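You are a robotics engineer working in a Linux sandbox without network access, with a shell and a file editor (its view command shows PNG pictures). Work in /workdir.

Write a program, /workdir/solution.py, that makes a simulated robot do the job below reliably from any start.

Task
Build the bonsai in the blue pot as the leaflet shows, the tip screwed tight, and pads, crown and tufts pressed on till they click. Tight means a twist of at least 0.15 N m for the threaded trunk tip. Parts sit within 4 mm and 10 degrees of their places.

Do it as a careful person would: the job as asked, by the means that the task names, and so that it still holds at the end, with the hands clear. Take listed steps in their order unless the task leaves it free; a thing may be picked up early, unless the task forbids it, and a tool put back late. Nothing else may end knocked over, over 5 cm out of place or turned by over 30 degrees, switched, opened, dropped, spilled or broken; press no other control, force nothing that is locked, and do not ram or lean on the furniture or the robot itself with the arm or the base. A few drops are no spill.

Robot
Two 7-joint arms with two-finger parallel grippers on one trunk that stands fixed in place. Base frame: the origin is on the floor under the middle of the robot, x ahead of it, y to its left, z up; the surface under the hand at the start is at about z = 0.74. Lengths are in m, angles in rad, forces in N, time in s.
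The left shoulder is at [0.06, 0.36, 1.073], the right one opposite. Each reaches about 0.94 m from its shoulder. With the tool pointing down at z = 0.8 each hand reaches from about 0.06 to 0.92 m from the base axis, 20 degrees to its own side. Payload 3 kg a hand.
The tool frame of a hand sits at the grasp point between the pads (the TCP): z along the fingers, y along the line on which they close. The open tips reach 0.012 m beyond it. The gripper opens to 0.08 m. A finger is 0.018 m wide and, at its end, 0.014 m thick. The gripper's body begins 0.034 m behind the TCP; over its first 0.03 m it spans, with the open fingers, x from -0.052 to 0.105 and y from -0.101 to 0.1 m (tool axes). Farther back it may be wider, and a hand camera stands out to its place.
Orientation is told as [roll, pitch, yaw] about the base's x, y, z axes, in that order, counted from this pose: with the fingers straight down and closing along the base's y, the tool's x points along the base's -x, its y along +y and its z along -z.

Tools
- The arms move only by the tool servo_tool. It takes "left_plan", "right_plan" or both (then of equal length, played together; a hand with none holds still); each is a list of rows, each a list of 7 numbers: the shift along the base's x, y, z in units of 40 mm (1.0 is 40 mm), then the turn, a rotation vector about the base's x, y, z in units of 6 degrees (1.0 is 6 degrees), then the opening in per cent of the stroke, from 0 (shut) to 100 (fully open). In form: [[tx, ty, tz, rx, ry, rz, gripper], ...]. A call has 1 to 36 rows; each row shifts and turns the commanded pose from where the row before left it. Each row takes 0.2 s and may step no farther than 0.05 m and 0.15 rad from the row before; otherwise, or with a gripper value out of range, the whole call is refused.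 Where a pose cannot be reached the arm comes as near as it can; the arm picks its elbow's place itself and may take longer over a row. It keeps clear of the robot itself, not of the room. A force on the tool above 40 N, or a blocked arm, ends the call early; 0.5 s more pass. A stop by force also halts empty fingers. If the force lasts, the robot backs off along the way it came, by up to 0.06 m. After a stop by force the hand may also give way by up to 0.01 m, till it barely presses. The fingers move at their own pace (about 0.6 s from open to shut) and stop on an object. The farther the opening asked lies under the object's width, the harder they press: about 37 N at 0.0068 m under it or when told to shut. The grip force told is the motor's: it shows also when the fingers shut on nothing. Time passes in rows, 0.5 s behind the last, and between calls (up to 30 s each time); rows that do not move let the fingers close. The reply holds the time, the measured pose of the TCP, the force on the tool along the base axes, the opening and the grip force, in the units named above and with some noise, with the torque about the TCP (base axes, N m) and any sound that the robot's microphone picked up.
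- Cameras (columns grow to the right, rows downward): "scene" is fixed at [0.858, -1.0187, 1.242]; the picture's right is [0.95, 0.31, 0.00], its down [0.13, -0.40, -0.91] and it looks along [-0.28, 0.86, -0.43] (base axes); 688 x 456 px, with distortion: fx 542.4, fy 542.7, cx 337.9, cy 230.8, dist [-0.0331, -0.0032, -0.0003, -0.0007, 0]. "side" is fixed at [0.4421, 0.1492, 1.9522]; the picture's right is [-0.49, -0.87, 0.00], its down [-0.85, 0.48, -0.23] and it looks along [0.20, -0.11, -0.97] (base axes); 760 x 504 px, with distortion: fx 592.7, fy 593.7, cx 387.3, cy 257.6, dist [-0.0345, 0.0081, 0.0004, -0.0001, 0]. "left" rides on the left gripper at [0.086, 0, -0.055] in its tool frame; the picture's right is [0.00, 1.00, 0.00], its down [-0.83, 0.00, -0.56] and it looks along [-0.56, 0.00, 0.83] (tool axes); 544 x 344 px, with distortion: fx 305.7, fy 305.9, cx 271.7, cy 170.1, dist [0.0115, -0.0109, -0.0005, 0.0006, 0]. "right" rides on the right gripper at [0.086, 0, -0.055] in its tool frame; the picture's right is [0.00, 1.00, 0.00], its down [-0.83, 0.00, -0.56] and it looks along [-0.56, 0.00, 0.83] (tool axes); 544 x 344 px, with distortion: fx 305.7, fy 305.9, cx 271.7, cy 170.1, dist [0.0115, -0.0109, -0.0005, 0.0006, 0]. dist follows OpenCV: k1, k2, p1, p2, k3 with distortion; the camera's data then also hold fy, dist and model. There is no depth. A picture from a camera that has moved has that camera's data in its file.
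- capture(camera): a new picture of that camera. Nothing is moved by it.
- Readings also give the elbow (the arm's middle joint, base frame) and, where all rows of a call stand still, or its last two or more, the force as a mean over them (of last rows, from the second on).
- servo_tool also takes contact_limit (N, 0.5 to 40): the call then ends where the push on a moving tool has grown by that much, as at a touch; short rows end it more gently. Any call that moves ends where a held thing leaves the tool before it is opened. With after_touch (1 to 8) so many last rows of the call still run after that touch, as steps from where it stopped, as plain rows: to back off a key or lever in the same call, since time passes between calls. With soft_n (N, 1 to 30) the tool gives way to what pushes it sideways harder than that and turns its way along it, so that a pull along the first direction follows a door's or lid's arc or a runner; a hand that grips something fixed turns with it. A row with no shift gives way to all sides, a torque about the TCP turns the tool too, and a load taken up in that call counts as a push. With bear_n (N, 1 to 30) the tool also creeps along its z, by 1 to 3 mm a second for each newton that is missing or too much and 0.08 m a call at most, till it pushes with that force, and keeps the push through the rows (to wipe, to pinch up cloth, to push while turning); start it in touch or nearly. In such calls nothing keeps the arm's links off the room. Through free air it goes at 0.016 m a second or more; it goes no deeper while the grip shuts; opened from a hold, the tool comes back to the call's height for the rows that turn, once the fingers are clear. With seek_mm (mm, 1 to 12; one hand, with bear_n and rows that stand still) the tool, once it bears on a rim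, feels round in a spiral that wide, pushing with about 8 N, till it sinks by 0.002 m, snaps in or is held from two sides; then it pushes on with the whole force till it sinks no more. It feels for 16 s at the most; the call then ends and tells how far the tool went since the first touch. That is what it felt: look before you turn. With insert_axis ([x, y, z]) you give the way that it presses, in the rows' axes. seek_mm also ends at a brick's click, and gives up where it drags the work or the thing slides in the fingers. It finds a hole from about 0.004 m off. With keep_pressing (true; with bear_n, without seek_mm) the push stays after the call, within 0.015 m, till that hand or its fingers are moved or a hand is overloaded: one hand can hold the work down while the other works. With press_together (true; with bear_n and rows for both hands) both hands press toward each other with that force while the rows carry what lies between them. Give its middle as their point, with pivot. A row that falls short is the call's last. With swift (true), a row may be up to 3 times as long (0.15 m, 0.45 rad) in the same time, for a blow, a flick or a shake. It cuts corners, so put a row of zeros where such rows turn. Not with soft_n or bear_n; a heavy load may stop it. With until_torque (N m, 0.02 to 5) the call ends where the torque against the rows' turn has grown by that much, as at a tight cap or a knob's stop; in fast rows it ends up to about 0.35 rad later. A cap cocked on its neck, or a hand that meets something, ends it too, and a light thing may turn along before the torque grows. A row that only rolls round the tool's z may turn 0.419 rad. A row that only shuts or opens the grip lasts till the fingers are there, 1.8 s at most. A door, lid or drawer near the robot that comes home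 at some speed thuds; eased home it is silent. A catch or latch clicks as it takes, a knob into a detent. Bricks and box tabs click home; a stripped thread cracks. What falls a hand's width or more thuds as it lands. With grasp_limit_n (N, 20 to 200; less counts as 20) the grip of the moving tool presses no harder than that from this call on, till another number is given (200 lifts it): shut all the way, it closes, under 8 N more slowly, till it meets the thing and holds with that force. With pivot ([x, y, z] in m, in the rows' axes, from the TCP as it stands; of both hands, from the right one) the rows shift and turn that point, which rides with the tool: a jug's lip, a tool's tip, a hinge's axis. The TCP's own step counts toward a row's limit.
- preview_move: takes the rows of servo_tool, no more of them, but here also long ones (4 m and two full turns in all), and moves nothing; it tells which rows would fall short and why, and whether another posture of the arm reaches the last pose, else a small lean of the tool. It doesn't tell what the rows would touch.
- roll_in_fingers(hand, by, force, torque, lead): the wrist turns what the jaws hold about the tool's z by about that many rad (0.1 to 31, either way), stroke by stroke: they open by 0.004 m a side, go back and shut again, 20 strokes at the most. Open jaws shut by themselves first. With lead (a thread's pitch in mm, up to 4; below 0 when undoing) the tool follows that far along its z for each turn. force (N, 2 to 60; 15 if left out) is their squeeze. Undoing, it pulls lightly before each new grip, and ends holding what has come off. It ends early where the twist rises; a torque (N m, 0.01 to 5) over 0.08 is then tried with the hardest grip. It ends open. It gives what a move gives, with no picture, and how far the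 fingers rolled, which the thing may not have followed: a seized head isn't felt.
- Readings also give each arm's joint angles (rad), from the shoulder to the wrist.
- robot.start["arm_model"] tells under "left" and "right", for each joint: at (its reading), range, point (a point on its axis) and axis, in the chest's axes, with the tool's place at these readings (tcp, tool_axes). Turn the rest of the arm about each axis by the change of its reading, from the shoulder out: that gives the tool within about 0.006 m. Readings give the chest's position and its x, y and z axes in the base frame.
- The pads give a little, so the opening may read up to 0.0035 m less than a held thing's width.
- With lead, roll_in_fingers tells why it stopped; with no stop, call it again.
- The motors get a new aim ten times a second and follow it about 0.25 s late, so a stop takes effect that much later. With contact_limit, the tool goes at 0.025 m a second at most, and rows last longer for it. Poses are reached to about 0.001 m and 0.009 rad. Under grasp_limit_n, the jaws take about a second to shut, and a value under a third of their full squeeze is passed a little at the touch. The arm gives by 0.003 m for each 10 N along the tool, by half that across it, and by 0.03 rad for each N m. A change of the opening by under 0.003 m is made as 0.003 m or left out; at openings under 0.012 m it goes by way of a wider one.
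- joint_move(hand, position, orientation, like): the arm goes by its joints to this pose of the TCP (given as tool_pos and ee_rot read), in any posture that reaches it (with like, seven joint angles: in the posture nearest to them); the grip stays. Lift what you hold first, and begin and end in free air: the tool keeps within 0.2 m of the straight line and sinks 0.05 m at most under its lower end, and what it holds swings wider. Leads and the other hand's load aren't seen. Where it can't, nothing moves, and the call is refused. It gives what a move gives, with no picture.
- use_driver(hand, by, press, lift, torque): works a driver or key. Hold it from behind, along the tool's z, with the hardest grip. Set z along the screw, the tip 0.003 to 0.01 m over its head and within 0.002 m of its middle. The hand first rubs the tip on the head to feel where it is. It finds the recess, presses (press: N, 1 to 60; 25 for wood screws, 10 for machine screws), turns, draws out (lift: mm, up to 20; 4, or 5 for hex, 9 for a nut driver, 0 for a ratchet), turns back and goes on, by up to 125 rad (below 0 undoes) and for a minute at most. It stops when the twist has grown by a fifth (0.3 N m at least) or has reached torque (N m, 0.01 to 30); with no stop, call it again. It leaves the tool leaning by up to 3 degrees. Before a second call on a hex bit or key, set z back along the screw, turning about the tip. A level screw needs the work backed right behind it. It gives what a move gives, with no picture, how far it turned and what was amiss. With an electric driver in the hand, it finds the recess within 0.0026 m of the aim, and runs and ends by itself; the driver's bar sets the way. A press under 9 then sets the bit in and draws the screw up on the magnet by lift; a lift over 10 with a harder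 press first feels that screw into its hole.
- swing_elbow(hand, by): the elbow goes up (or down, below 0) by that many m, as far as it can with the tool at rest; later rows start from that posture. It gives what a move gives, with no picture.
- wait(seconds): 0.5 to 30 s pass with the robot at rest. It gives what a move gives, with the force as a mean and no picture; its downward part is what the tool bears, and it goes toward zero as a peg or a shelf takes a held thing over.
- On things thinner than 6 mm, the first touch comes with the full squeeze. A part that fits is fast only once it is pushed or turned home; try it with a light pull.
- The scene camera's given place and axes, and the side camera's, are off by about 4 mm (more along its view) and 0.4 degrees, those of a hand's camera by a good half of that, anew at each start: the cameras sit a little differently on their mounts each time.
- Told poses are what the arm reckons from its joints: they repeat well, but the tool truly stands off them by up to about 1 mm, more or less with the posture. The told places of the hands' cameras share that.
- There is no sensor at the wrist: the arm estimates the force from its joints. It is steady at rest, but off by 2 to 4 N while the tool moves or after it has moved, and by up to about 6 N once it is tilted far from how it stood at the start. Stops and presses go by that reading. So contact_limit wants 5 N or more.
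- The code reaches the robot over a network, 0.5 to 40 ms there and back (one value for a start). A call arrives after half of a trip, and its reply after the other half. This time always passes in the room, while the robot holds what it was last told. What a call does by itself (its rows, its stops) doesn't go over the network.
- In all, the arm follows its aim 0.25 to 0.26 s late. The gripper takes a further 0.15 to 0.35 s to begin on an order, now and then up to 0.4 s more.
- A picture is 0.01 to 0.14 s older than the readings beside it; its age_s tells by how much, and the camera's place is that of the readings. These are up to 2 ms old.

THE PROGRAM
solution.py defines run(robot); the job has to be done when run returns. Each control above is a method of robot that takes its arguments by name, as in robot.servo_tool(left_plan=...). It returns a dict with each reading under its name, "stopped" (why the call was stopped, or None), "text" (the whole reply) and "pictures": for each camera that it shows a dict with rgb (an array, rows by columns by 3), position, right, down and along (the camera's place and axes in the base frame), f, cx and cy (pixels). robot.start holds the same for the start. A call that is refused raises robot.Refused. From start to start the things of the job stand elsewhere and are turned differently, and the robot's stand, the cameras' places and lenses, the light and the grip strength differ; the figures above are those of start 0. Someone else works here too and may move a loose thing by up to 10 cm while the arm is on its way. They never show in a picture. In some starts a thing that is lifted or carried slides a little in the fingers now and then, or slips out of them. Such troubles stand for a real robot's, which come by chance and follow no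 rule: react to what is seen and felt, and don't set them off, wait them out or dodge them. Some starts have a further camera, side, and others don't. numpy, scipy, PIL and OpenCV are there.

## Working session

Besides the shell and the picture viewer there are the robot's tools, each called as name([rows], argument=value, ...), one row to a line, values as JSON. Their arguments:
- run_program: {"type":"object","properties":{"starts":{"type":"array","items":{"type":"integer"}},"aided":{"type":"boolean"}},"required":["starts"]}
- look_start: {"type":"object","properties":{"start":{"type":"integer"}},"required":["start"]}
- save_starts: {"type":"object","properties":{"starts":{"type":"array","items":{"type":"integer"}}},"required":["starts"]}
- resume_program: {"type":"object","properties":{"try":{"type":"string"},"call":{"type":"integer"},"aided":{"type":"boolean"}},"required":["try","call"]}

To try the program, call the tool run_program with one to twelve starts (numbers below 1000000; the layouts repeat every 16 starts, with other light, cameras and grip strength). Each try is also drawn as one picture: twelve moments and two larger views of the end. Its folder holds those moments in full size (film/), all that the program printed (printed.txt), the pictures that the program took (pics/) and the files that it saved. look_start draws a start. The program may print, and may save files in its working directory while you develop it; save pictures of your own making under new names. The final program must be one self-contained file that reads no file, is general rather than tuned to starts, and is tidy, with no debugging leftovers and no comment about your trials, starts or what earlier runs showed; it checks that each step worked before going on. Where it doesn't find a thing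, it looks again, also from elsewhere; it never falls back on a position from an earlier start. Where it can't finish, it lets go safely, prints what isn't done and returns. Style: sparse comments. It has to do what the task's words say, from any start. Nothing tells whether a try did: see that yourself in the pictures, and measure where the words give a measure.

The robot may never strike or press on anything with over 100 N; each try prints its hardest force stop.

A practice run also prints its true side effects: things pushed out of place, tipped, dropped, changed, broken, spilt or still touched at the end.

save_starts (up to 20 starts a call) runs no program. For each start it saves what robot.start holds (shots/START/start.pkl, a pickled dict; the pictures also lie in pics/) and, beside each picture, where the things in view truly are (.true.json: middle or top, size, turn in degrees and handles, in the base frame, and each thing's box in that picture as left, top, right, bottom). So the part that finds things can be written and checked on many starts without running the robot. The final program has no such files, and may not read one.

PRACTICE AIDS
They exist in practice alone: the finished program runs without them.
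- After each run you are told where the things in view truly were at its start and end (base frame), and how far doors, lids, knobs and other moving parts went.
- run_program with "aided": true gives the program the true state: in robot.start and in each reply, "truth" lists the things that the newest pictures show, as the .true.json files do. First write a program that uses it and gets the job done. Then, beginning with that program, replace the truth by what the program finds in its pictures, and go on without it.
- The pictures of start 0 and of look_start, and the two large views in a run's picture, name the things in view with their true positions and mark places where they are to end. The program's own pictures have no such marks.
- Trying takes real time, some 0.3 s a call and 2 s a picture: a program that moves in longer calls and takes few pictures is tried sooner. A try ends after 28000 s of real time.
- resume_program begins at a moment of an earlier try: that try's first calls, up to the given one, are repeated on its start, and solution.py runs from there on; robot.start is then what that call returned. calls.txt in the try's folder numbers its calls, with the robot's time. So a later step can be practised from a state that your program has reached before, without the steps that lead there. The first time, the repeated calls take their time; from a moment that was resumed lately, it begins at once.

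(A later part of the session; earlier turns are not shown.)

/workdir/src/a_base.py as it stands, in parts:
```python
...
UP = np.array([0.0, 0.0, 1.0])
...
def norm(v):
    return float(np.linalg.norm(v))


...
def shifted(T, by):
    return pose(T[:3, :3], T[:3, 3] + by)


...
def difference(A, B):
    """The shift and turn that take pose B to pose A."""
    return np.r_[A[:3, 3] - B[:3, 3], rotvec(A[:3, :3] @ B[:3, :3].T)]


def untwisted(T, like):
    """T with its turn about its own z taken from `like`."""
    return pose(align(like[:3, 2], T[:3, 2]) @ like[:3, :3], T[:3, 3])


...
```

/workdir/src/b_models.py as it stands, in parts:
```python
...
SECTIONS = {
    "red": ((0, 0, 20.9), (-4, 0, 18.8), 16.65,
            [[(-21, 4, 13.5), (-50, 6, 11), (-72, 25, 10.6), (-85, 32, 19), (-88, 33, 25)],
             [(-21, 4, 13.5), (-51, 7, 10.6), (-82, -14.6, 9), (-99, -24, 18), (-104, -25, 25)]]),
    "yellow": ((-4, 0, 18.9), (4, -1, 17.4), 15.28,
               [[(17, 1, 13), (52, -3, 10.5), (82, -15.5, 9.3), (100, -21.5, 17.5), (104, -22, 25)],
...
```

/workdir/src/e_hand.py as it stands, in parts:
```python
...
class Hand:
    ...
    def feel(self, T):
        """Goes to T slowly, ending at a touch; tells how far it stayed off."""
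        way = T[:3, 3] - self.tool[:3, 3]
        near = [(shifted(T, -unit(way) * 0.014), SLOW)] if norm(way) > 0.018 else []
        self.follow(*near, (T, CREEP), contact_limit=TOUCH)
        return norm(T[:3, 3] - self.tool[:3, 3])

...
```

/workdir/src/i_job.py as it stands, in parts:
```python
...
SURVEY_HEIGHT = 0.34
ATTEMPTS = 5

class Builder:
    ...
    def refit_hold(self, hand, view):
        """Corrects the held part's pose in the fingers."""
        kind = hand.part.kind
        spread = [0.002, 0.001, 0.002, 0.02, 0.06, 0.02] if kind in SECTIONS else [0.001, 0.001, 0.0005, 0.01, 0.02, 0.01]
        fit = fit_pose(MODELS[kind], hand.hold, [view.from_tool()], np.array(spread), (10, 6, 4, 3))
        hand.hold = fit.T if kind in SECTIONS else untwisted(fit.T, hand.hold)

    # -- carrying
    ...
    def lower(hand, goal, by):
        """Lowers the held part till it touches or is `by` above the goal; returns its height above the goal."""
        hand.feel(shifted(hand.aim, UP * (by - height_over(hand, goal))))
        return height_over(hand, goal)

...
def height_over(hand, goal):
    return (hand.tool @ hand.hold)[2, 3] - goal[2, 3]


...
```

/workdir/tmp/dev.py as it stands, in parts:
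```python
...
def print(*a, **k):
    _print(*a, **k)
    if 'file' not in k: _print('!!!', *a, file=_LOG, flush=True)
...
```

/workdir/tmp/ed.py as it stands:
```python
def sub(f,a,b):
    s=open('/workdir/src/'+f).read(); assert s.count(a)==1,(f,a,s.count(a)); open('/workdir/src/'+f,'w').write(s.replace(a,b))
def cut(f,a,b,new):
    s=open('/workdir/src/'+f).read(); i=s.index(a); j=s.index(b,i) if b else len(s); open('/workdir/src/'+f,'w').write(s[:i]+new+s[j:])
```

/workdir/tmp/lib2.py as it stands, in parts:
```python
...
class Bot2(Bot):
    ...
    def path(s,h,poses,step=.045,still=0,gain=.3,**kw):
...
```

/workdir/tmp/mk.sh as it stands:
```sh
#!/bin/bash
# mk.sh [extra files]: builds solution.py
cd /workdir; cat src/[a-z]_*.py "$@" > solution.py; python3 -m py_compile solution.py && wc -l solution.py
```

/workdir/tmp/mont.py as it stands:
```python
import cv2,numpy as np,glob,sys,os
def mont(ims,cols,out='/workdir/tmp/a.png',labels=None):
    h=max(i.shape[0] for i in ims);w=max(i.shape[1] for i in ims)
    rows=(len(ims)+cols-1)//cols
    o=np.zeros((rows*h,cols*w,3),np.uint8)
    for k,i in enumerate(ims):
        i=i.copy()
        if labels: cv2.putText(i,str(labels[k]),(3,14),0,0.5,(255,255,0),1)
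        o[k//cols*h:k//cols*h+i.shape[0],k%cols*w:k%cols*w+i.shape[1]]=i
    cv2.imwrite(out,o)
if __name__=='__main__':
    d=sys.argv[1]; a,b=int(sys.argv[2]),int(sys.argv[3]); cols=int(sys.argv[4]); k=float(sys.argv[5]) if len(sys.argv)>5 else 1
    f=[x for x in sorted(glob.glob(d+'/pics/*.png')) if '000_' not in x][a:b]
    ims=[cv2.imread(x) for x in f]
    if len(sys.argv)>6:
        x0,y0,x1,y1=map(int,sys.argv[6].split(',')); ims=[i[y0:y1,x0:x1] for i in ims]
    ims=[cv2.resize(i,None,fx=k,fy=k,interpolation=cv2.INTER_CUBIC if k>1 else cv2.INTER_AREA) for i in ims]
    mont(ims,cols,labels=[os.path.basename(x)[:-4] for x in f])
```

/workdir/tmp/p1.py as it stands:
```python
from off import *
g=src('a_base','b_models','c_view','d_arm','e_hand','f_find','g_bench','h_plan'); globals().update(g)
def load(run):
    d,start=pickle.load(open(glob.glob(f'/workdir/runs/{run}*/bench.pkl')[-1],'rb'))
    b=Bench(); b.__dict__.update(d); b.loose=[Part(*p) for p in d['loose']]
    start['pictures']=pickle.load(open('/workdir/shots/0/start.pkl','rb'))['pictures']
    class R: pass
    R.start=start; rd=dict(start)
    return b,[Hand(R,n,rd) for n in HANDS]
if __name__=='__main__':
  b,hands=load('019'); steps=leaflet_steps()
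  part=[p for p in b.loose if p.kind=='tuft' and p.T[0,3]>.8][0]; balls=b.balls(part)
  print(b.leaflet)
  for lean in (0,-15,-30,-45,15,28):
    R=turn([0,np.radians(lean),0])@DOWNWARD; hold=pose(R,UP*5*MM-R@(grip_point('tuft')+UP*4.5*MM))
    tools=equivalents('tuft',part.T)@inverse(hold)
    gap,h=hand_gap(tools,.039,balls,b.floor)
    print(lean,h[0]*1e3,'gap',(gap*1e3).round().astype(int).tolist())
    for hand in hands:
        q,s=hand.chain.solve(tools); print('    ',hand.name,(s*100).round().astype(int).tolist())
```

View /workdir/start0/pics/000_side.png

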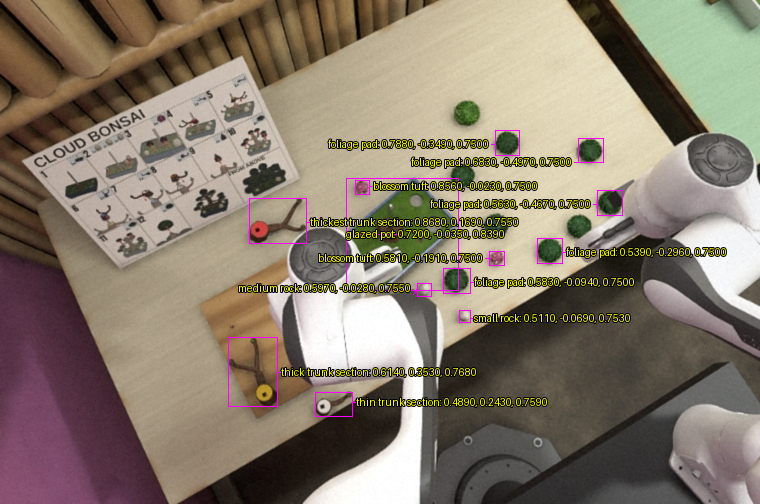

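View /workdir/start0/pics/000_scene.png

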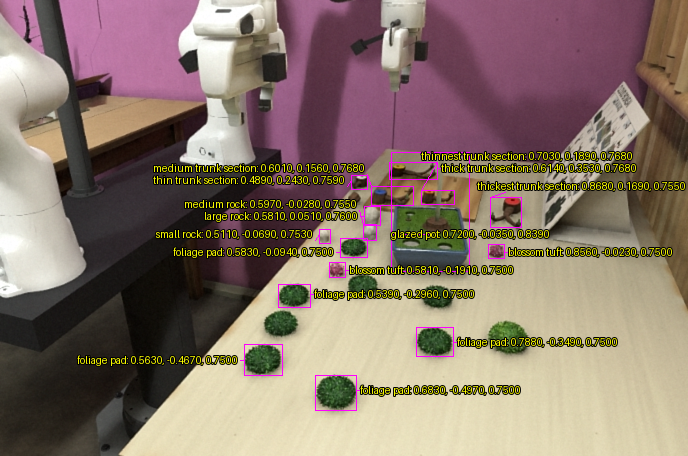

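```bash
cd /workdir/tmp; cat off.py truth.py; (timeout 500 python3 p3.py 0 1 2 3 4 5 6 7 > o1.txt 2>&1 &) ; timeout 500 python3 p3.py 8 9 10 11 12 13 14 15 > o2.txt 2>&1; sleep 20; cat o1.txt o2.txt
```

```text
# offline helpers
import sys,glob,json,pickle,os
import numpy as np,cv2
from scipy.optimize import least_squares
np.set_printoptions(precision=2,suppress=True,linewidth=190)
def src(*names):
    g={}
    for n in names: exec(compile(open('/workdir/src/'+n+'.py').read(),n,'exec'),g)
    return g
def loadpic(path):
    c=json.load(open(path.replace('.png','.json')))
    c['rgb']=cv2.imread(path)[:,:,::-1].copy(); return c
def pics(run,cam=''):
    return [x for x in sorted(glob.glob(f'/workdir/runs/{run}*/pics/*{cam}.png'),key=lambda p:int(os.path.basename(p).split('_')[0])) if '/000_' not in x]
from mont import mont
def survey(g,s):
    f=glob.glob(f'/workdir/runs/*_start{s}/views.pkl')[-1]
    m={h:(np.zeros(7),np.ones(3)) for h in ('left','right')}
    return [(h,g['View'](p,*m[h],t,w)) for h,p,t,w in pickle.load(open(f,'rb'))]
import json,glob,sys
def truth(s):
    T={}
    for f in glob.glob(f'/workdir/shots/{s}/pics/*.true.json'):
        for t in json.load(open(f))['things']:
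            T[(t['name'],tuple(t['centre']))]=t
    return sorted(T.values(),key=lambda t:t['name'])
if __name__=='__main__':
    names=set()
    for s in range(16):
        T=truth(s)
        for t in T: names.add(t['name'])
        print(s,[(t['name'].split()[0],*t['centre'][:2],t['yaw'],t['tilt']) for t in T if 'trunk' in t['name'] or 'pot' in t['name']])
    print(names)
    seen=set()
    for s in range(16):
        for t in truth(s):
            k=(t['name'],tuple(t['size']))
            if k not in seen: seen.add(k); print(s,{a:b for a,b in t.items() if a!='box'})
0 pot [721. -34.] -78 lack {} hard picks [('tuft', [853.0, -23.0], None), ('red', [876.0, 217.0], np.float64(0.66)), ('tip', [516.0, 152.0], None)] hard seats [(2, 'small rock', [671.0, 29.0], 0.89)]
1 pot [ 608. -198.] -112 lack {} hard picks [] hard seats []
2 pot [699. -33.] -92 lack {} hard picks [('white', [669.0, 428.0], np.float64(0.99)), ('tip', [630.0, 92.0], 0.67)] hard seats []
3 pot [695.  19.] -90 lack {} hard picks [('pad', [815.0, -25.0], None), ('tip', [504.0, 495.0], 0.88), ('medium rock', [874.0, -17.0], None)] hard seats [(2, 'small rock', [659.0, 91.0], 0.89)]
4 pot [745.  70.] -90 lack {} hard picks [('pad', [910.0, -230.0], 0.89), ('white', [847.0, 427.0], None), ('tip', [861.0, -0.0], None)] hard seats []
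5 pot [663. -81.] -171 lack {} hard picks [('tip', [652.0, 57.0], None)] hard seats []
6 pot [737. 109.] 110 lack {} hard picks [('tip', [633.0, 609.0], 0.88)] hard seats []
7 pot [591.  15.] -89 lack {'tuft': -2} hard picks [('tip', [717.0, 111.0], None)] hard seats []
8 pot [591. -22.] -82 lack {} hard picks [('orange', [712.0, -42.0], np.float64(0.73)), ('tip', [681.0, 168.0], None)] hard seats []
9 pot [633. -80.] 169 lack {} hard picks [('tip', [795.0, -679.0], 0.83)] hard seats []
10 pot [645.  20.] -90 lack {} hard picks [('tip', [598.0, 204.0], 0.83)] hard seats [(2, 'small rock', [609.0, 92.0], 0.89)]
11 pot [764.  72.] 11 lack {} hard picks [('pad', [878.0, -135.0], 0.89), ('tip', [662.0, 445.0], 0.67)] hard seats [(13, 'pad', [859.0, 84.0], None)]
12 pot [751. -43.] 23 lack {} hard picks [('blue', [588.0, 101.0], None), ('tip', [695.0, 303.0], 0.67)] hard seats [(13, 'pad', [842.0, -11.0], None)]
13 pot [729.  74.] 178 lack {} hard picks [('tip', [655.0, 461.0], 1.21)] hard seats [(11, 'pad', [823.0, 22.0], None)]
14 pot [645.  20.] -90 lack {} hard picks [('pad', [865.0, -95.0], 0.89), ('tip', [544.0, 172.0], 1.17), ('small rock', [780.0, 29.0], None)] hard seats []
15 pot [646.  21.] -90 lack {} hard picks [('white', [897.0, 89.0], None), ('tip', [673.0, 553.0], 1.04)] hard seats [(2, 'small rock', [610.0, 93.0], 0.89)]
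```

```bash
cd /workdir; python3 - <<'E'
import sys; sys.path.insert(0,'tmp')
from ed import *
sub('i_job.py','''        hand.feel(shifted(hand.aim, UP * (by - height_over(hand, goal))))
''','''        if height_over(hand, goal) > by:
            hand.feel(shifted(hand.aim, UP * (by - height_over(hand, goal))))
''')
sub('i_job.py','''        hand.hold = fit.T if kind in SECTIONS else untwisted(fit.T, hand.hold)
''','''        if kind in SECTIONS or norm(difference(fit.T, hand.hold)[:3]) > 0.002:
            hand.hold = fit.T if kind in SECTIONS else untwisted(fit.T, hand.hold)
''')
sub('i_job.py','ATTEMPTS = 5','ATTEMPTS = 2')
E
tmp/mk.sh tmp/dev.py
```

```text
1660 solution.py
```

run_program(starts=[1])

```text
start 1: the program ran to its end; ended at 1207 s after 399 calls; force stops 0; side effects: none; picture: runs/024_start1/film.png
truly, at the start (base frame, m): glazed pot middle [0.608, -0.198, 0.839], turned -112.0 degrees; large rock middle [0.46, -0.063, 0.76], turned -94.0 degrees; medium rock middle [0.291, -0.326, 0.755], turned 125.0 degrees; small rock middle [0.41, -0.093, 0.753], turned 151.0 degrees; thickest trunk section middle [0.479, 0.131, 0.768], turned 174.0 degrees; thick trunk section middle [0.493, 0.235, 0.768], turned -12.0 degrees; medium trunk section middle [0.353, 0.042, 0.758], turned -100.0 degrees; thin trunk section middle [0.648, 0.205, 0.768], turned 119.0 degrees; thinnest trunk section middle [0.525, 0.342, 0.759], turned 37.0 degrees; blossom tuft middle [0.316, -0.103, 0.75], turned -55.0 degrees; blossom tuft middle [0.369, -0.256, 0.75], turned 116.0 degrees; foliage pad middle [0.442, -0.325, 0.75], turned -92.0 degrees; foliage pad middle [0.366, -0.405, 0.75], turned 144.0 degrees; foliage pad middle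 [0.629, -0.533, 0.75], turned 93.0 degrees; foliage pad middle [0.377, -0.502, 0.75], turned 146.0 degrees; foliage pad middle [0.309, -0.627, 0.75], turned -169.0 degrees
truly, at the end (base frame, m): glazed pot middle [0.608, -0.186, 0.839], turned -105.0 degrees; large rock middle [0.56, -0.24, 0.797], turned -99.0 degrees; medium rock middle [0.616, -0.264, 0.792], turned -128.0 degrees; small rock middle [0.591, -0.108, 0.79], turned 132.0 degrees; thickest trunk section middle [0.64, -0.14, 0.817], turned -105.0 degrees; thick trunk section middle [0.62, -0.226, 0.843], turned -104.0 degrees; medium trunk section middle [0.655, -0.188, 0.869], turned -104.0 degrees; thin trunk section middle [0.633, -0.161, 0.895], turned -106.0 degrees; thinnest trunk section middle [0.618, -0.201, 0.921], turned -106.0 degrees; blossom tuft middle [0.578, -0.141, 0.796], turned -134.0 degrees; blossom tuft middle [0.563, -0.199, 0.796], turned 128.0 degrees; foliage pad middle [0.442, -0.325, 0.75], turned -92.0 degrees; foliage pad middle [0.366, -0.405, 0.75], turned 144.0 degrees; foliage pad middle [0.629, -0.533, 0.75], turned 93.0 degrees; foliage pad middle [0.377, -0.502, 0.75], turned 146.0 degrees; foliage pad middle [0.309, -0.627, 0.75], turned -169.0 degrees
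medium rock: the medium rock did not find its hollow
tip: the tip did not get tight
tip: no tip was found
Not done: pad on the red section, pad on the red section, pad on the yellow section, pad on the yellow section, pad on the blue section, pad on the blue section, pad on the white section, pad on the orange section, crown on the tip
```

```bash
cd /workdir; cut -c1-260 runs/024_start1/log.txt
```

```text
[92|10] pot [ 607.5 -198.1  741.1] z[0.0, -0.0, 1.0] h-111.8 mounts [array([  0.6,   0.7,  -2.9,  -0.8,  10.2,   0.6, -12.4]), array([2.8, 0.1, 2.6, 0.2, 1.4, 1.9, 1.7])]
[92|10] loose [('crown', 745, -403, 0), ('pad', 418, -638, 0), ('pad', 628, -533, 0), ('pad', 308, -625, 0), ('pad', 375, -500, 0), ('pad', 440, -325, 0), ('pad', 365, -405, 0), ('pad', 468, -408, 0), ('pad', 398, -180, 0), ('tuft', 315, -103, 0), ('tuft', 368
[92|26] == large rock
[92|26] plan large rock right cost 0.26 lean -15 c 9.5 drop 0 from [457.4 -63.8 762.5] z[-0.23, -0.11, -0.97] h-154.3 to [ 552.1 -246.7  800. ] z[-0.25, -0.06, -0.97] h-167.0
[123|27]    part [21] [0.1 0.2 0. ]mm [0. 0. 0.]deg share 0.66 n67
[125|27]    part [21, 22] [0.1 0.  0. ]mm [ 0. -0. -0.]deg share 0.70 n168
[135|27]   took large rock w 0.0335 hold vs plan [ 0.2 -0.1 -0.6]mm [ 0.2 -0.  -0.3]deg
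[139|27]    hold [23] [-0.4 -0.4 -0.1]mm [-0.1  0.1 -0. ]deg share 1.00 n56
[139|27]    seat [23] [-0.1  0.2  0. ]mm [ 0. -0.  0.]deg share 0.98 n554
[140|27]    seat [23, 24] [-0.  -0.2  0.2]mm [ 0.1 -0.  -0. ]deg share 0.98 n1115
[142|27]     right stopped: stopped in row 7 (right hand): the force on the tool changed by as muc | heard None F [-0.1, 0.3, 1.5] []
[144|27]   lowered to -0.5 (asked -3) off [-0.4 -0.3 -0.5]mm [-0.   0.1  0.3]deg F [-0.1, 0.3, 1.5] w 0.0335
[147|27] == medium rock
[147|33] plan medium rock left cost 1.38 lean 15 c 4.6 drop 0 from [ 292.4 -323.8  763.4] z[-0.23, -0.12, -0.97] h27.7 to [ 605.4 -276.   801. ] z[0.09, -0.24, -0.97] h110.0
[166|34]    part [25] [ 0.7 -0.9  0.1]mm [-0. -0. -0.]deg share 0.82 n66
[169|34]    part [25, 26] [0.2 0.2 0.3]mm [-0. -0. -0.]deg share 0.87 n156
[176|34]   took medium rock w 0.026 hold vs plan [-0.  -0.   0.3]mm [ 0.  -0.1 -0.1]deg
[180|34]    hold [27] [ 0.1 -0.9  0.1]mm [-0.  0.  0.]deg share 1.00 n74
[180|34]    seat [27] [ 0.3 -1.2 -0.7]mm [ 0.1 -0.   0.2]deg share 0.85 n458
[181|34]    seat [27, 28] [ 0.3 -0.1 -0.6]mm [ 0.1 -0.1 -0.1]deg share 0.86 n980
[184|34]     left stopped: stopped in row 3 (left hand): the force on the tool changed by as much | heard None F [-0.7, -4.3, 0.3] []
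[185|34]   lowered to 9.4 (asked -3) off [-0.7  1.4  9.4]mm [ 0.9  0.2 -0.3]deg F [-0.7, -4.3, 0.3] w 0.026
[187|34]   pressed 10 seek 0 off [ 0.8 -0.4  7.1]mm [ 0.1 -0.1 -0. ]deg F [0.4, -2.6, 7.3] w 0.026
[204|34]   pressed 10 seek 3 off [1.8 2.9 7.2]mm [-0.8 -0.3 -0.9]deg F [-5.1, 0.0, 10.5] w 0.026
[220|34]   pressed 10 seek 5 off [12.2  6.7  6.4]mm [-1.  -0.3  0.2]deg F [-3.1, 4.9, 7.5] w 0.026
!!! medium rock: the medium rock did not find its hollow
[242|35]     travel left [-0.1  0.3 -0.1]mm [ 0.1 -0.1  0.2]deg ik [-0.14, -0.38, -0.01, 2.4, -0.06, 1.51, -0.13] real [0.69, -0.53, -0.74, 2.39, -0.31, 1.57, 0.17]
[244|35]     travel left [ 0.5 -0.2 -0.5]mm [-0.  -0.1 -0.1]deg ik [-0.1, 0.11, -0.0, 1.86, -0.03, 1.49, -0.1] real [0.74, 0.17, -0.89, 1.86, 0.08, 1.48, -0.19]
[246|35]     travel left [0.5 0.2 0.3]mm [-0.1  0.  -0. ]deg ik [-0.11, -0.06, -0.01, 2.18, 0.03, 0.82, -0.13] real [0.76, -0.09, -0.86, 2.17, -0.07, 0.82, -0.06]
[258|35]     travel left [-0.4 -0.2  0.5]mm [-0.1 -0.1 -0. ]deg ik [-0.38, -0.84, -0.04, 2.77, -0.03, 1.21, -0.39] real [0.43, -1.11, -0.69, 2.73, -0.61, 1.44, 0.17]
[272|40] pot [ 610.2 -186.7  741.4] z[0.0, -0.0, 1.0] h-106.1 mounts [array([  0.6,   0.7,  -2.9,  -0.8,  10.2,   0.6, -12.4]), array([2.8, 0.1, 2.6, 0.2, 1.4, 1.9, 1.7])]
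[272|40] loose [('crown', 748, -403, 0), ('pad', 418, -638, 0), ('pad', 308, -625, 0), ('pad', 628, -533, 0), ('pad', 375, -500, 0), ('pad', 440, -325, 0), ('pad', 468, -408, 0), ('pad', 365, -405, 0), ('pad', 398, -180, 0), ('tuft', 315, -103, 0), ('tuft', 36
[272|54] == medium rock
[272|57] plan medium rock right cost 0.48 lean -0 c 7.0 drop 0 from [345.5 -42.5 761.1] z[-0.0, 0.0, -1.0] h-149.6 to [ 616.5 -265.7  798.8] z[-0.0, 0.0, -1.0] h-102.5
[297|57]    part [41] [-1.  -1.7 -0. ]mm [ 0. -0. -0.]deg share 0.86 n59
[298|57]    part [41, 42] [1.4 0.8 0.3]mm [0. 0. 0.]deg share 0.82 n145
[307|57]   took medium rock w 0.0273 hold vs plan [ 0.3 -0.2  0.2]mm [-0.1 -0.1  0.1]deg
[312|58]    hold [43] [-0.7  0.6 -0.4]mm [0.1 0.4 0. ]deg share 1.00 n62
[312|58]    seat [43] [-0.2 -0.1  0.1]mm [ 0. -0.  0.]deg share 0.98 n533
[315|58]    seat [43, 44] [ 0.1 -0.   0.2]mm [ 0. -0.  0.]deg share 0.94 n1017
[317|58]     right stopped: stopped in row 7 (right hand): the force on the tool changed by as muc | heard None F [-0.1, -0.1, 1.0] []
[319|58]   lowered to -0.5 (asked -3) off [ 0.1 -0.6 -0.5]mm [ 0.1 -0.1  0. ]deg F [-0.1, -0.1, 1.0] w 0.0273
[322|58] == small rock
[322|62] plan small rock left cost 0.69 lean -0 c 4.5 drop 0 from [409.7 -93.1 761.5] z[-0.0, 0.0, -1.0] h130.7 to [ 595.4 -107.7  799.1] z[-0.0, 0.0, -1.0] h110.0
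[336|62]    part [45] [0.3 0.  0. ]mm [0. 0. 0.]deg share 0.71 n45
[338|62]    part [45, 46] [ 0.4 -0.2  0.1]mm [0. 0. 0.]deg share 0.85 n110
[346|62]   took small rock w 0.0192 hold vs plan [-0.   0.1 -0.1]mm [0.  0.1 0. ]deg
[348|62]    hold [47] [ 0.1 -0.6  0. ]mm [-0. -0.  0.]deg share 1.00 n44
[348|62]    seat [47] [ 0.9 -0.1 -0.1]mm [ 0. -0.  0.]deg share 0.95 n520
[350|62]    seat [47, 48] [ 0.1 -0.2 -0.1]mm [ 0. -0. -0.]deg share 0.95 n1043
[354|62]   lowered to -0.4 (asked -3) off [ 0.3 -0.2 -0.4]mm [-0.1 -0.1  0.2]deg F [-1.9, -0.1, 5.6] w 0.0192
[358|62] == tuft
[358|63] plan tuft left cost 0.49 lean -0 c 4.5 drop 0 from [ 367.5 -255.   757.6] z[0.0, 0.0, -1.0] h40.0 to [ 566.1 -199.1  803.9] z[0.0, 0.0, -1.0] h50.0
[363|63]    part [49] [ 2.4 -0.  -0. ]mm [-0.  0. -0.]deg share 0.98 n56
[366|63]    part [49, 50] [ 0.  -0.1 -0. ]mm [ 0. -0. -0.]deg share 0.98 n133
[374|63]   took tuft w 0.0257 hold vs plan [ 0.1  0.4 -0.1]mm [ 0.1 -0.1 -0.2]deg
[377|63]    hold [51] [ 0.2 -0.3 -0. ]mm [-0. -0.  0.]deg share 0.93 n57
[377|63]    seat [51] [-0.6  0.3 -0.1]mm [-0.  -0.   0.1]deg share 0.80 n651
[379|64]    seat [51, 52] [-0.2 -0.1 -0.3]mm [-0.  -0.1 -0. ]deg share 0.80 n1423
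[382|64]     left stopped: stopped in row 6 (left hand): the force on the tool changed by as much | heard None F [0.8, -0.3, -0.5] []
[383|64]   lowered to 7.8 (asked -2) off [ 0.3 -0.3  7.8]mm [ 0.  -0.  -0.2]deg F [0.8, -0.3, -0.5] w 0.0257
[383|64]     left stopped: stopped in row 3 (left hand): it sank and bears again, or is held from | heard snap F [0.6, -1.4, 1.7] [(' first touch', [0.0009, 0.001, -0.0079])]
[386|64]   pressed 19 seek 4 off [ 1.5  0.7 -0.3]mm [ 0.  -0.1 -0.2]deg F [0.6, -1.4, 1.7] w 0.0257
[389|64] == tuft
[389|64] plan tuft left cost 0.49 lean -0 c 4.5 drop 0 from [ 315.  -102.5  757.6] z[0.0, 0.0, -1.0] h180.0 to [ 581.8 -141.3  803.9] z[0.0, 0.0, -1.0] h100.0
[396|65]    part [53] [ 1.1 -1.5 -0. ]mm [0. 0. 0.]deg share 0.98 n56
[397|65]    part [53, 54] [ 0.1  0.  -0. ]mm [0. 0. 0.]deg share 0.98 n133
[406|65]   took tuft w 0.026 hold vs plan [0.1 0.1 0.1]mm [ 0.3  0.3 -0.1]deg
[410|65]    hold [55] [ 0.7 -0.3  0.2]mm [ 0.  -0.1 -0. ]deg share 0.98 n57
[410|65]    seat [55] [ 0.5 -0.1 -0.1]mm [ 0. -0. -0.]deg share 0.95 n586
[413|65]    seat [55, 56] [ 0.1 -0.2 -0.2]mm [ 0. -0. -0.]deg share 0.94 n1208
[414|65]     left stopped: stopped in row 6 (left hand): the force on the tool changed by as much | heard None F [0.1, -0.3, -1.5] []
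[416|65]   lowered to 7.1 (asked -2) off [-0.2  0.6  7.1]mm [ 0.1 -0.1 -0.2]deg F [0.1, -0.3, -1.5] w 0.026
[416|65]     left stopped: stopped in row 3 (left hand): it sank and bears again, or is held from | heard snap F [-0.9, 0.0, 0.0] [(' first touch', [-0.0022, 0.0014, -0.0015])]
[423|65]   pressed 19 seek 4 off [-1.8  2.2 -0.6]mm [-0.5 -0.4 -0.1]deg F [-0.9, 0.0, 0.0] w 0.0257
[426|65] == red section
[426|65] plan red right cost 1.51 lean -41 c 9.5 drop 42 from [438.1 139.1 765.8] z[-0.65, 0.07, -0.76] h174.1 to [ 629.6 -180.3  814.5] z[-0.18, -0.63, -0.75] h-106.1
[439|66]    part [57] [ 0.1 -0.2  0.2]mm [ 0.3  0.3 -1.2]deg share 0.76 n227
[440|66]    part [57, 58] [0.2 0.1 0.4]mm [-0.1 -0.  -0. ]deg share 0.80 n494
[448|66]   took red w 0.0391 hold vs plan [-0.5  0.1  0.1]mm [-0.1  0.1  0.1]deg
[453|66]    hold [59] [ 0.1  0.  -1.1]mm [ 0.3  0.5 -0.2]deg share 0.79 n154
[453|66]    seat [59] [-4.5  1.9 -0. ]mm [ 0.  -0.   1.5]deg share 1.00 n231
[454|66]    seat [59, 60] [0.1 0.1 0.1]mm [ 0.  -0.   0.1]deg share 0.99 n513
[462|66]   lowered to 43.0 (asked 42) off [ 0.1  0.1 43. ]mm [0.1 0.3 0.2]deg F [-0.1, 3.4, 1.4] w 0.0391
[467|66] == yellow section
[467|67] plan yellow right cost 1.25 lean -41 c 7.0 drop 16 from [451.7 237.  769.2] z[-0.61, 0.25, -0.75] h158.7 to [ 622.1 -184.7  842.4] z[0.27, 0.6, -0.75] h65.5
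[472|67]    part [61] [ 0.5 -0.7 -0.5]mm [-0.6 -0.6  0. ]deg share 0.74 n227
[474|67]    part [61, 62] [-0.2 -0.1 -0.3]mm [ 0.1 -0.1  0. ]deg share 0.80 n487
[484|67]   took yellow w 0.0357 hold vs plan [-0.6  0.2  0.3]mm [ 0.2  0.1 -0.3]deg
[489|67]    hold [63] [-0.4 -0.8 -1.1]mm [0.  0.2 0.2]deg share 0.97 n146
[489|67]    seat [63] [-0.  -0.1 -0.2]mm [-0.  -0.   0.3]deg share 0.71 n332
[491|67]    seat [63, 64] [ 0.   0.1 -0.3]mm [-0. -0.  0.]deg share 0.73 n716
[492|67]     right stopped: stopped in row 5 (right hand): the force on the tool changed by as muc | heard None F [2.6, -2.7, -1.1] []
[494|67]   lowered to 101.8 (asked 16) off [ -0.2  -0.1 101.8]mm [0.  0.  0.2]deg F [2.6, -2.7, -1.1] w 0.0357
[507|67]   pressed 9 seek 3 off [-0.3 -0.3 21.6]mm [0.  0.  0.2]deg F [2.2, -3.3, 1.3] w 0.0357
[508|67]   lowered to 16.2 (asked 16) off [ 0.4 -0.2 16.2]mm [-0. -0.  0.]deg F [2.5, -2.9, 1.4] w 0.0357
[512|67] == blue section
[512|68] plan blue right cost 1.10 lean -0 c 9.5 drop 47 from [322.7  42.6 757.5] z[-0.04, 0.02, -1.0] h19.7 to [ 624.5 -184.5  867.1] z[0.0, 0.0, -1.0] h15.9
[524|68]    part [65] [-0.2 -0.5  1.5]mm [-0.9  1.1  0.3]deg share 0.99 n341
[527|68]    part [65, 66] [-0.1  0.2  0. ]mm [ 0.2  0.4 -0.1]deg share 0.98 n872
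[537|68]   took blue w 0.0325 hold vs plan [-0.3  0.1  0.4]mm [-0.1 -0.1  0. ]deg
[542|68]    hold [67] [ 0.9 -0.3 -0.6]mm [ 0.   0.7 -0.1]deg share 0.92 n551
[542|68]    seat [67] [-0.7 -0.3 -0.2]mm [-0.  -0.  -0.1]deg share 0.76 n429
[543|68]    seat [67, 68] [ 0.1  0.1 -0.1]mm [-0. -0.  0.]deg share 0.74 n1025
[548|68]   lowered to 48.2 (asked 47) off [ 0.8  0.2 48.2]mm [-0.  -0.  -0.1]deg F [3.4, 1.1, 3.3] w 0.0325
[552|68] == white section
[552|71] plan white right cost 1.11 lean -41 c 9.5 drop 0 from [636.1 224.8 766.5] z[0.62, -0.23, -0.75] h-21.6 to [ 625.7 -182.7  892.5] z[-0.29, 0.59, -0.75] h115.8
[559|71]    part [69] [-0.1 -0.3  1. ]mm [ 0.1  1.  -0.2]deg share 0.90 n218
[561|71]    part [69, 70] [-0.   0.3 -0.2]mm [ 0.2  0.3 -0. ]deg share 0.88 n531
[570|71]   took white w 0.0301 hold vs plan [-0.4  0.1  0.1]mm [-0.   0.1 -0.2]deg
[581|72]    hold [71] [0.7 0.1 0.7]mm [-0.2  0.2 -0.8]deg share 0.92 n314
[581|72]    seat [71] [ 0.5  0.  -0.2]mm [-0.  -0.  -0.1]deg share 0.73 n313
[583|72]    seat [71, 72] [-0.1  0.  -0.2]mm [-0. -0.  0.]deg share 0.73 n739
[589|72]   lowered to 1.8 (asked -2) off [0.6 0.4 1.8]mm [ 0.1 -0.1  0. ]deg F [-0.7, -2.4, 7.5] w 0.0301
[593|72] == orange section
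[593|74] plan orange right cost 0.40 lean -15 c 9.5 drop 0 from [504.8 330.3 759.2] z[0.21, 0.16, -0.96] h37.5 to [ 624.4 -179.6  919.1] z[-0.06, -0.25, -0.97] h-104.2
[606|74]    part [73] [ 0.5 -0.7 -1.4]mm [-0.3  0.8 -0.1]deg share 0.99 n203
[609|74]    part [73, 74] [0.1 0.1 0.2]mm [ 0.   0.1 -0. ]deg share 0.99 n503
[619|74]   took orange w 0.0273 hold vs plan [-0.3  0.5  0.3]mm [-0.2  0.   0.3]deg
[624|74]    hold [75] [ 2.1 -0.6 -0.7]mm [-0.9 -0.4 -0.1]deg share 0.89 n291
[624|74]    seat [75] [0.3 0.5 0.1]mm [-0.   0.   0.3]deg share 0.67 n752
[627|75]    seat [75, 76] [ 0.  -0.1  0.2]mm [-0.1  0.1 -0.1]deg share 0.69 n1588
[629|75]     right stopped: stopped in row 14 (right hand): the force on the tool changed by as mu | heard None F [0.6, 0.9, 2.7] []
[633|75]   lowered to 1.8 (asked -2) off [ 0.1 -1.   1.8]mm [ 0.1 -0.  -0.3]deg F [0.6, 0.9, 2.7] w 0.027
[636|75] == tip
[636|76] plan tip left cost 0.82 lean 45 c 9.5 drop 0 from [583.4 103.5 767.2] z[0.24, -0.75, -0.62] h-72.6 to [ 625.1 -179.5  940.4] z[-0.35, -0.61, -0.71] h60.0
[647|76]    part [77] [-0.2  0.9 -2.4]mm [2.2 0.8 1.6]deg share 0.96 n83
[650|76]    part [77, 78] [ 0.3 -0.  -2.4]mm [1.9 0.5 0.1]deg share 0.96 n192
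[660|76]   took tip w 0.0248 hold vs plan [-0.4 -1.   1. ]mm [-0.  -0.3 -0. ]deg
[669|77]    hold [79] [-0.2 -0.5 -0.1]mm [-0.  -0.2  0. ]deg share 1.00 n39
[669|77]    seat [79] [ 0.4 -0.5  0. ]mm [0.  0.  0.2]deg share 0.93 n54
[671|77]    seat [79, 80] [-0.2  0.2  0.7]mm [ 0.  -0.   0.8]deg share 0.80 n367
[673|77]     left stopped: stopped in row 6 (left hand): the force on the tool changed by as much | heard None F [0.7, -0.3, 1.8] []
[675|77]   lowered to 4.1 (asked 3) off [-0.2  0.1  4.1]mm [-0.  0.  0.]deg F [0.7, -0.3, 1.8] w 0.0248
[685|77]     travel left [ 0.1 -0.4  0.3]mm [-0.2  0.1  0.1]deg ik [-0.38, -0.84, -0.04, 2.77, -0.03, 1.21, -0.39] real [1.87, 1.1, -2.45, 2.72, 0.61, 1.44, -1.0]
[689|77]    seat [81] [0.3 1.2 0.1]mm [-0.1  0.  -0.8]deg share 0.73 n744
[761|77]     right stopped: the twist at the wrist rose to the torque asked for | heard None F [0.6, 1.4, 1.4] [('ngers rolled', 10.961)]
[959|77]     right stopped: the twist at the wrist rose to the torque asked for | heard None F [1.9, 0.9, 1.2] [('ngers rolled', 4.765)]
[1135|77]     right stopped: the twist at the wrist rose to the torque asked for | heard None F [1.3, -0.2, 1.9] [('ngers rolled', 0.035)]
!!! tip: the tip did not get tight
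[1192|81] pot [ 607.3 -185.5  741.7] z[-0.0, 0.0, 1.0] h-104.5 mounts [array([  0.6,   0.7,  -2.9,  -0.8,  10.2,   0.6, -12.4]), array([2.8, 0.1, 2.6, 0.2, 1.4, 1.9, 1.7])]
[1192|81] loose [('crown', 745, -403, 0), ('pad', 418, -638, 0), ('pad', 308, -625, 0), ('pad', 375, -500, 0), ('pad', 628, -533, 0), ('pad', 440, -325, 0), ('pad', 365, -405, 0), ('pad', 398, -180, 0), ('pad', 468, -408, 0)]
[1192|86] == tip
!!! tip: no tip was found
!!! Not done: pad on the red section, pad on the red section, pad on the yellow section, pad on the yellow section, pad on the blue section, pad on the blue section, pad on the white section, pad on the orange section, crown on the tip
```

View /workdir/runs/024_start1/film.png

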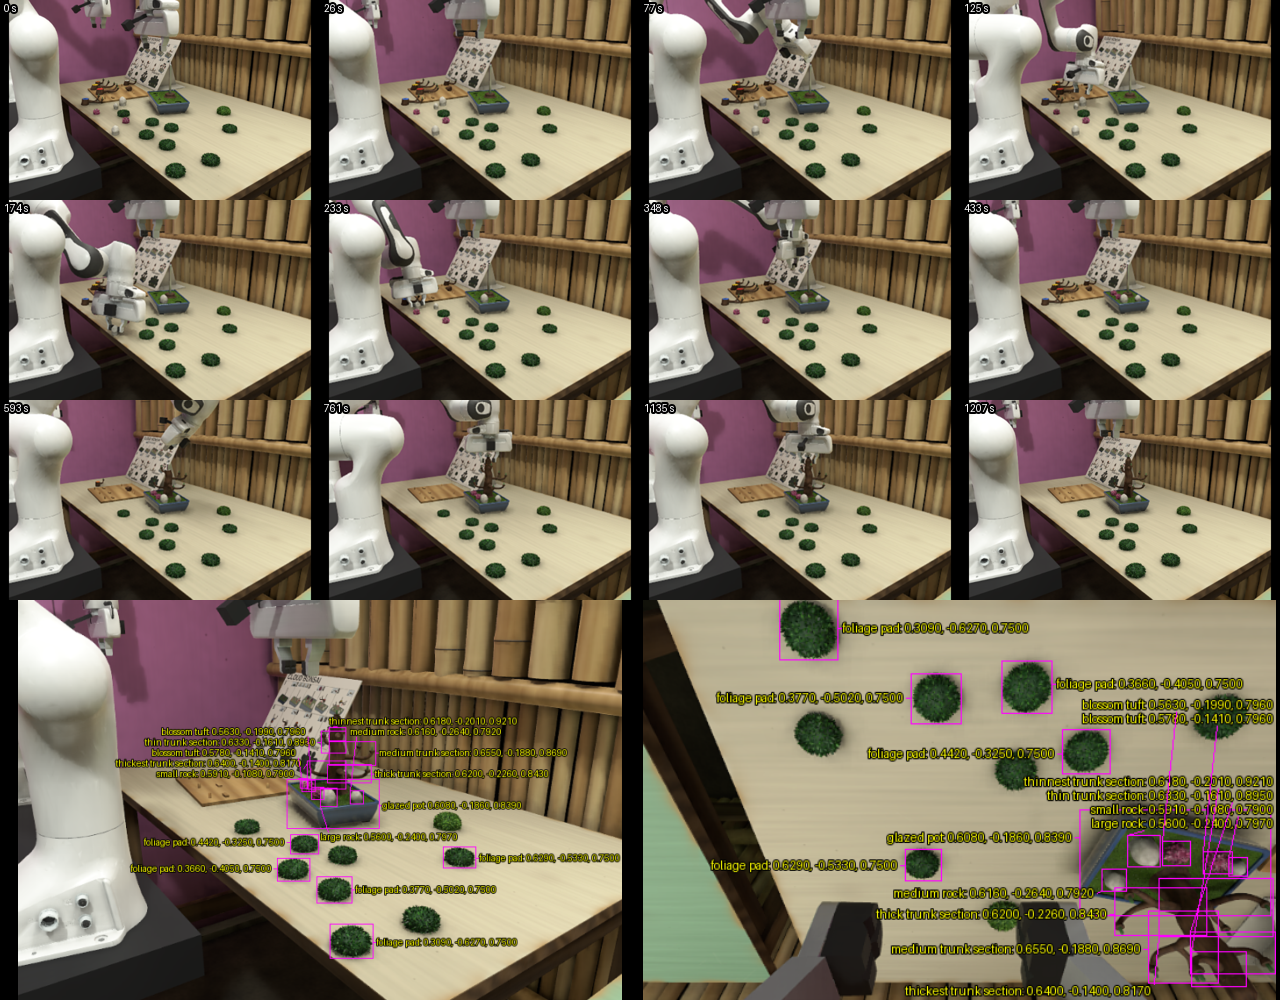

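```bash
cd /workdir/runs/024_start1; ls . film; grep -n "roll_in" calls.txt | cut -c1-700; sed -n '68,82p' calls.txt | cut -c1-330; ls pics | tr '\n' ' '
```

```text
.:
bench.pkl
calls.txt
dev.pkl
film
film.png
log.txt
pics
printed.txt
solution.py

film:
00_0s.png
01_26s.png
02_77s.png
03_125s.png
04_174s.png
05_233s.png
06_348s.png
07_433s.png
08_593s.png
09_761s.png
10_1135s.png
11_1207s.png
357:357 761.0 s roll_in_fingers
358:358 830.8 s roll_in_fingers
359:359 891.6 s roll_in_fingers
360:360 958.8 s roll_in_fingers
361:361 995.6 s roll_in_fingers
362:362 1059.7 s roll_in_fingers
363:363 1134.9 s roll_in_fingers
364:364 1147.3 s roll_in_fingers
68 144.8 s servo_tool
69 146.6 s servo_tool
70 156.5 s servo_tool
71 164.8 s servo_tool
72 166.5 s servo_tool
73 166.6 s capture
74 168.1 s servo_tool
75 168.9 s servo_tool
76 168.9 s capture
77 169.7 s servo_tool
78 172.4 s servo_tool
79 173.2 s servo_tool
80 174.1 s servo_tool
81 175.8 s servo_tool
82 179.5 s servo_tool
000_left.json 000_left.png 000_right.json 000_right.png 000_scene.json 000_scene.png 000_side.json 000_side.png 008_left.json 008_left.png 011_left.json 011_left.png 013_left.json 013_left.png 015_left.json 015_left.png 018_left.json 018_left.png 020_left.json 020_left.png 024_right.json 024_right.png 026_right.json 026_right.png 029_right.json 029_right.png 031_right.json 031_right.png 033_right.json 033_right.png 036_right.json 036_right.png 039_right.json 039_right.png 041_right.json 041_right.png 044_right.json 044_right.png 047_right.json 047_right.png 052_left.json 052_left.png 055_left.json 055_left.png 057_left.json 057_left.png 060_left.json 060_left.png 064_right.json 064_right.png 067_right.json 067_right.png 079_right.json 079_right.png 081_right.json 081_right.png 092_left.json 092_left.png 095_left.json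 095_left.png 103_left.json 103_left.png 105_left.json 105_left.png 125_left.json 125_left.png 127_left.json 127_left.png 130_left.json 130_left.png 132_left.json 132_left.png 134_left.json 134_left.png 136_left.json 136_left.png 140_right.json 140_right.png 142_right.json 142_right.png 144_right.json 144_right.png 146_right.json 146_right.png 148_right.json 148_right.png 150_right.json 150_right.png 153_right.json 153_right.png 155_right.json 155_right.png 163_right.json 163_right.png 168_right.json 168_right.png 178_left.json 178_left.png 180_left.json 180_left.png 189_left.json 189_left.png 191_left.json 191_left.png 198_left.json 198_left.png 202_left.json 202_left.png 212_left.json 212_left.png 214_left.json 214_left.png 224_left.json 224_left.png 226_left.json 226_left.png 236_left.json 236_left.png 240_left.json 240_left.png 249_right.json 249_right.png 251_right.json 251_right.png 258_right.json 258_right.png 260_right.json 260_right.png 268_right.json 268_right.png 271_right.json 271_right.png 281_right.json 281_right.png 283_right.json 283_right.png 294_right.json 294_right.png 298_right.json 298_right.png 308_right.json 308_right.png 310_right.json 310_right.png 316_right.json 316_right.png 319_right.json 319_right.png 329_right.json 329_right.png 332_right.json 332_right.png 340_right.json 340_right.png 344_right.json 344_right.png 354_right.json 354_right.png 358_right.json 358_right.png 366_left.json 366_left.png 370_left.json 370_left.png 382_left.json 382_left.png 384_left.json 384_left.png 392_right.json 392_right.png 420_left.json 420_left.png 422_left.json 422_left.png 424_left.json 424_left.png 426_left.json 426_left.png 428_left.json 428_left.png 430_left.json 430_left.png 433_right.json 433_right.png 435_right.json 435_right.png 437_right.json 437_right.png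 439_right.json 439_right.png 441_right.json 441_right.png 443_right.json 443_right.png 
```

```bash
cd /workdir; cat > solution.py <<'E'
import numpy as np
def run(robot):
    def show(r):
        print({k:r[k] for k in ('t','right_tool_pos','right_ee_rot','right_force','right_moment','right_gripper_width','right_joint angles','stopped') if k in r}, flush=True)
        print('   ',[l for l in r['text'].split('\n') if not l.startswith(('left','right','chest','t:'))], flush=True)
    show(robot.start)
    for k in range(5):
        show(robot.roll_in_fingers(hand='right', by=28, lead=1.5, torque=0.22))
        robot.capture(camera='right')
E
```

```text
(no output)
```

resume_program(try="runs/024_start1", call=356)

```text
start 1: the program ran to its end; ended at 1006 s after 10 calls; force stops 0; side effects: none; picture: runs/025_start1/film.png
truly, at the start (base frame, m): glazed pot middle [0.608, -0.198, 0.839], turned -112.0 degrees; large rock middle [0.46, -0.063, 0.76], turned -94.0 degrees; medium rock middle [0.291, -0.326, 0.755], turned 125.0 degrees; small rock middle [0.41, -0.093, 0.753], turned 151.0 degrees; thickest trunk section middle [0.479, 0.131, 0.768], turned 174.0 degrees; thick trunk section middle [0.493, 0.235, 0.768], turned -12.0 degrees; medium trunk section middle [0.353, 0.042, 0.758], turned -100.0 degrees; thin trunk section middle [0.648, 0.205, 0.768], turned 119.0 degrees; thinnest trunk section middle [0.525, 0.342, 0.759], turned 37.0 degrees; blossom tuft middle [0.316, -0.103, 0.75], turned -55.0 degrees; blossom tuft middle [0.369, -0.256, 0.75], turned 116.0 degrees; foliage pad middle [0.442, -0.325, 0.75], turned -92.0 degrees; foliage pad middle [0.366, -0.405, 0.75], turned 144.0 degrees; foliage pad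 middle [0.629, -0.533, 0.75], turned 93.0 degrees; foliage pad middle [0.377, -0.502, 0.75], turned 146.0 degrees; foliage pad middle [0.309, -0.627, 0.75], turned -169.0 degrees
truly, at the end (base frame, m): glazed pot middle [0.608, -0.186, 0.839], turned -105.0 degrees; large rock middle [0.561, -0.24, 0.797], turned -100.0 degrees; medium rock middle [0.616, -0.264, 0.792], turned -129.0 degrees; small rock middle [0.592, -0.108, 0.79], turned 132.0 degrees; thickest trunk section middle [0.641, -0.14, 0.817], turned -105.0 degrees; thick trunk section middle [0.621, -0.226, 0.843], turned -105.0 degrees; medium trunk section middle [0.656, -0.188, 0.869], turned -104.0 degrees; thin trunk section middle [0.634, -0.161, 0.895], turned -106.0 degrees; thinnest trunk section middle [0.619, -0.201, 0.921], turned -106.0 degrees; blossom tuft middle [0.579, -0.14, 0.796], turned -135.0 degrees; blossom tuft middle [0.563, -0.198, 0.796], turned 127.0 degrees; foliage pad middle [0.442, -0.325, 0.75], turned -92.0 degrees; foliage pad middle [0.366, -0.405, 0.75], turned 144.0 degrees; foliage pad middle [0.629, -0.533, 0.75], turned 93.0 degrees; foliage pad middle [0.377, -0.502, 0.75], turned 146.0 degrees; foliage pad middle [0.309, -0.627, 0.75], turned -169.0 degrees
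{'t': 696.4, 'right_tool_pos': [0.6251, -0.18, 0.9495], 'right_ee_rot': [-0.005, -0.003, 1.339], 'right_force': [1.1, -0.1, 1.0], 'right_moment': [-0.02, 0.19, 0.12], 'right_gripper_width': 0.0245, 'right_joint angles': [0.501, 0.281, -0.201, 2.039, 0.077, 0.824, -1.082], 'stopped': None}
    []
{'t': 761.0, 'right_tool_pos': [0.6249, -0.1818, 0.9464], 'right_ee_rot': [-0.002, -0.002, -1.988], 'right_force': [0.5, 1.2, 0.5], 'right_moment': [-0.13, 0.03, 0.01], 'right_gripper_width': 0.0387, 'right_joint angles': [1.016, 0.377, -0.749, 2.026, 0.335, 0.864, 2.068], 'stopped': None}
    ['fingers rolled: 19.024', 'strokes: 7']
{'t': 817.1, 'right_tool_pos': [0.6251, -0.1812, 0.9449], 'right_ee_rot': [0.0, 0.009, 0.972], 'right_force': [1.9, -0.5, 0.6], 'right_moment': [0.0, 0.21, 0.07], 'right_gripper_width': 0.0387, 'right_joint angles': [0.45, 0.288, -0.148, 2.032, 0.051, 0.831, -0.698], 'stopped': 'the twist at the wrist rose to the torque asked for'}
    ['fingers rolled: 7.487', 'strokes: 6', 'stopped: the twist at the wrist rose to the torque asked for']
{'t': 887.2, 'right_tool_pos': [0.6249, -0.1822, 0.9446], 'right_ee_rot': [0.003, 0.005, 1.266], 'right_force': [0.8, 0.1, 0.4], 'right_moment': [-0.04, 0.12, 0.0], 'right_gripper_width': 0.0387, 'right_joint angles': [0.461, 0.29, -0.162, 2.033, 0.059, 0.831, -1.0], 'stopped': 'the twist at the wrist rose to the torque asked for'}
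    ['fingers rolled: 9.006', 'strokes: 8', 'stopped: the twist at the wrist rose to the torque asked for']
{'t': 968.3, 'right_tool_pos': [0.6254, -0.1817, 0.9436], 'right_ee_rot': [0.0, -0.003, 2.819], 'right_force': [0.4, 0.6, 1.2], 'right_moment': [-0.05, 0.07, 0.11], 'right_gripper_width': 0.0387, 'right_joint angles': [0.284, 0.286, 0.021, 2.035, -0.005, 0.822, -2.512], 'stopped': 'the twist at the wrist rose to the torque asked for'}
    ['fingers rolled: 10.961', 'strokes: 10', 'stopped: the twist at the wrist rose to the torque asked for']
{'t': 1005.9, 'right_tool_pos': [0.6256, -0.1816, 0.9434], 'right_ee_rot': [-0.002, 0.007, -1.143], 'right_force': [1.3, -0.3, 0.4], 'right_moment': [0.04, 0.2, -0.02], 'right_gripper_width': 0.0387, 'right_joint angles': [0.799, 0.33, -0.518, 2.03, 0.225, 0.838, 1.295], 'stopped': 'the twist at the wrist rose to the torque asked for'}
    ['fingers rolled: 7.383', 'strokes: 4', 'stopped: the twist at the wrist rose to the torque asked for']
```

```bash
cd /workdir; cat > solution.py <<'E'
import numpy as np
def run(robot):
    def show(r):
        print(r['t'],r['right_tool_pos'],r['right_ee_rot'][2],r['right_force'],r['right_moment'],r['right_gripper_width'],r['right_finger_force'],r['right_joint angles'][6],str(r.get('stopped'))[:60],r.get('heard'),r.get('fingers rolled'),r.get('strokes'), flush=True)
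        return r
    show(robot.start)
    for k in range(4):
        r=show(robot.roll_in_fingers(hand='right', by=31, lead=1.5, torque=0.25, force=35))
        if r['stopped']: break
    for rep in range(2):
        show(robot.servo_tool(right_plan=[[0,0,0,0,0,1.3,48]]*4))
        show(robot.servo_tool(right_plan=[[0,0,0,0,0,0,0]]))
        show(robot.servo_tool(right_plan=[[0,0,0,0,0,0,0]]*3))
        if rep==0:
          for k in range(10):
            show(robot.servo_tool(right_plan=[[0,0,0,0,0,-0.4,0]]+[[0,0,0,0,0,0,0]]*3))
        else:
            show(robot.servo_tool(right_plan=[[0,0,0,0,0,-0.3,0]]*20,until_torque=0.2))
            show(robot.servo_tool(right_plan=[[0,0,0,0,0,0,0]]*3))
        show(robot.servo_tool(right_plan=[[0,0,0,0,0,0,48]]))
        show(robot.servo_tool(right_plan=[[0,0,0,0,0,0,48]]*3))
    print('free')
    show(robot.servo_tool(right_plan=[[0,0,0,0,0,1.3,48]]*4))
    show(robot.servo_tool(right_plan=[[0,0,0,0,0,-0.3,48]]*20,until_torque=0.1))
    show(robot.servo_tool(right_plan=[[0,0,0,0,0,0,48]]*3))
E
```

```text
(no output)
```

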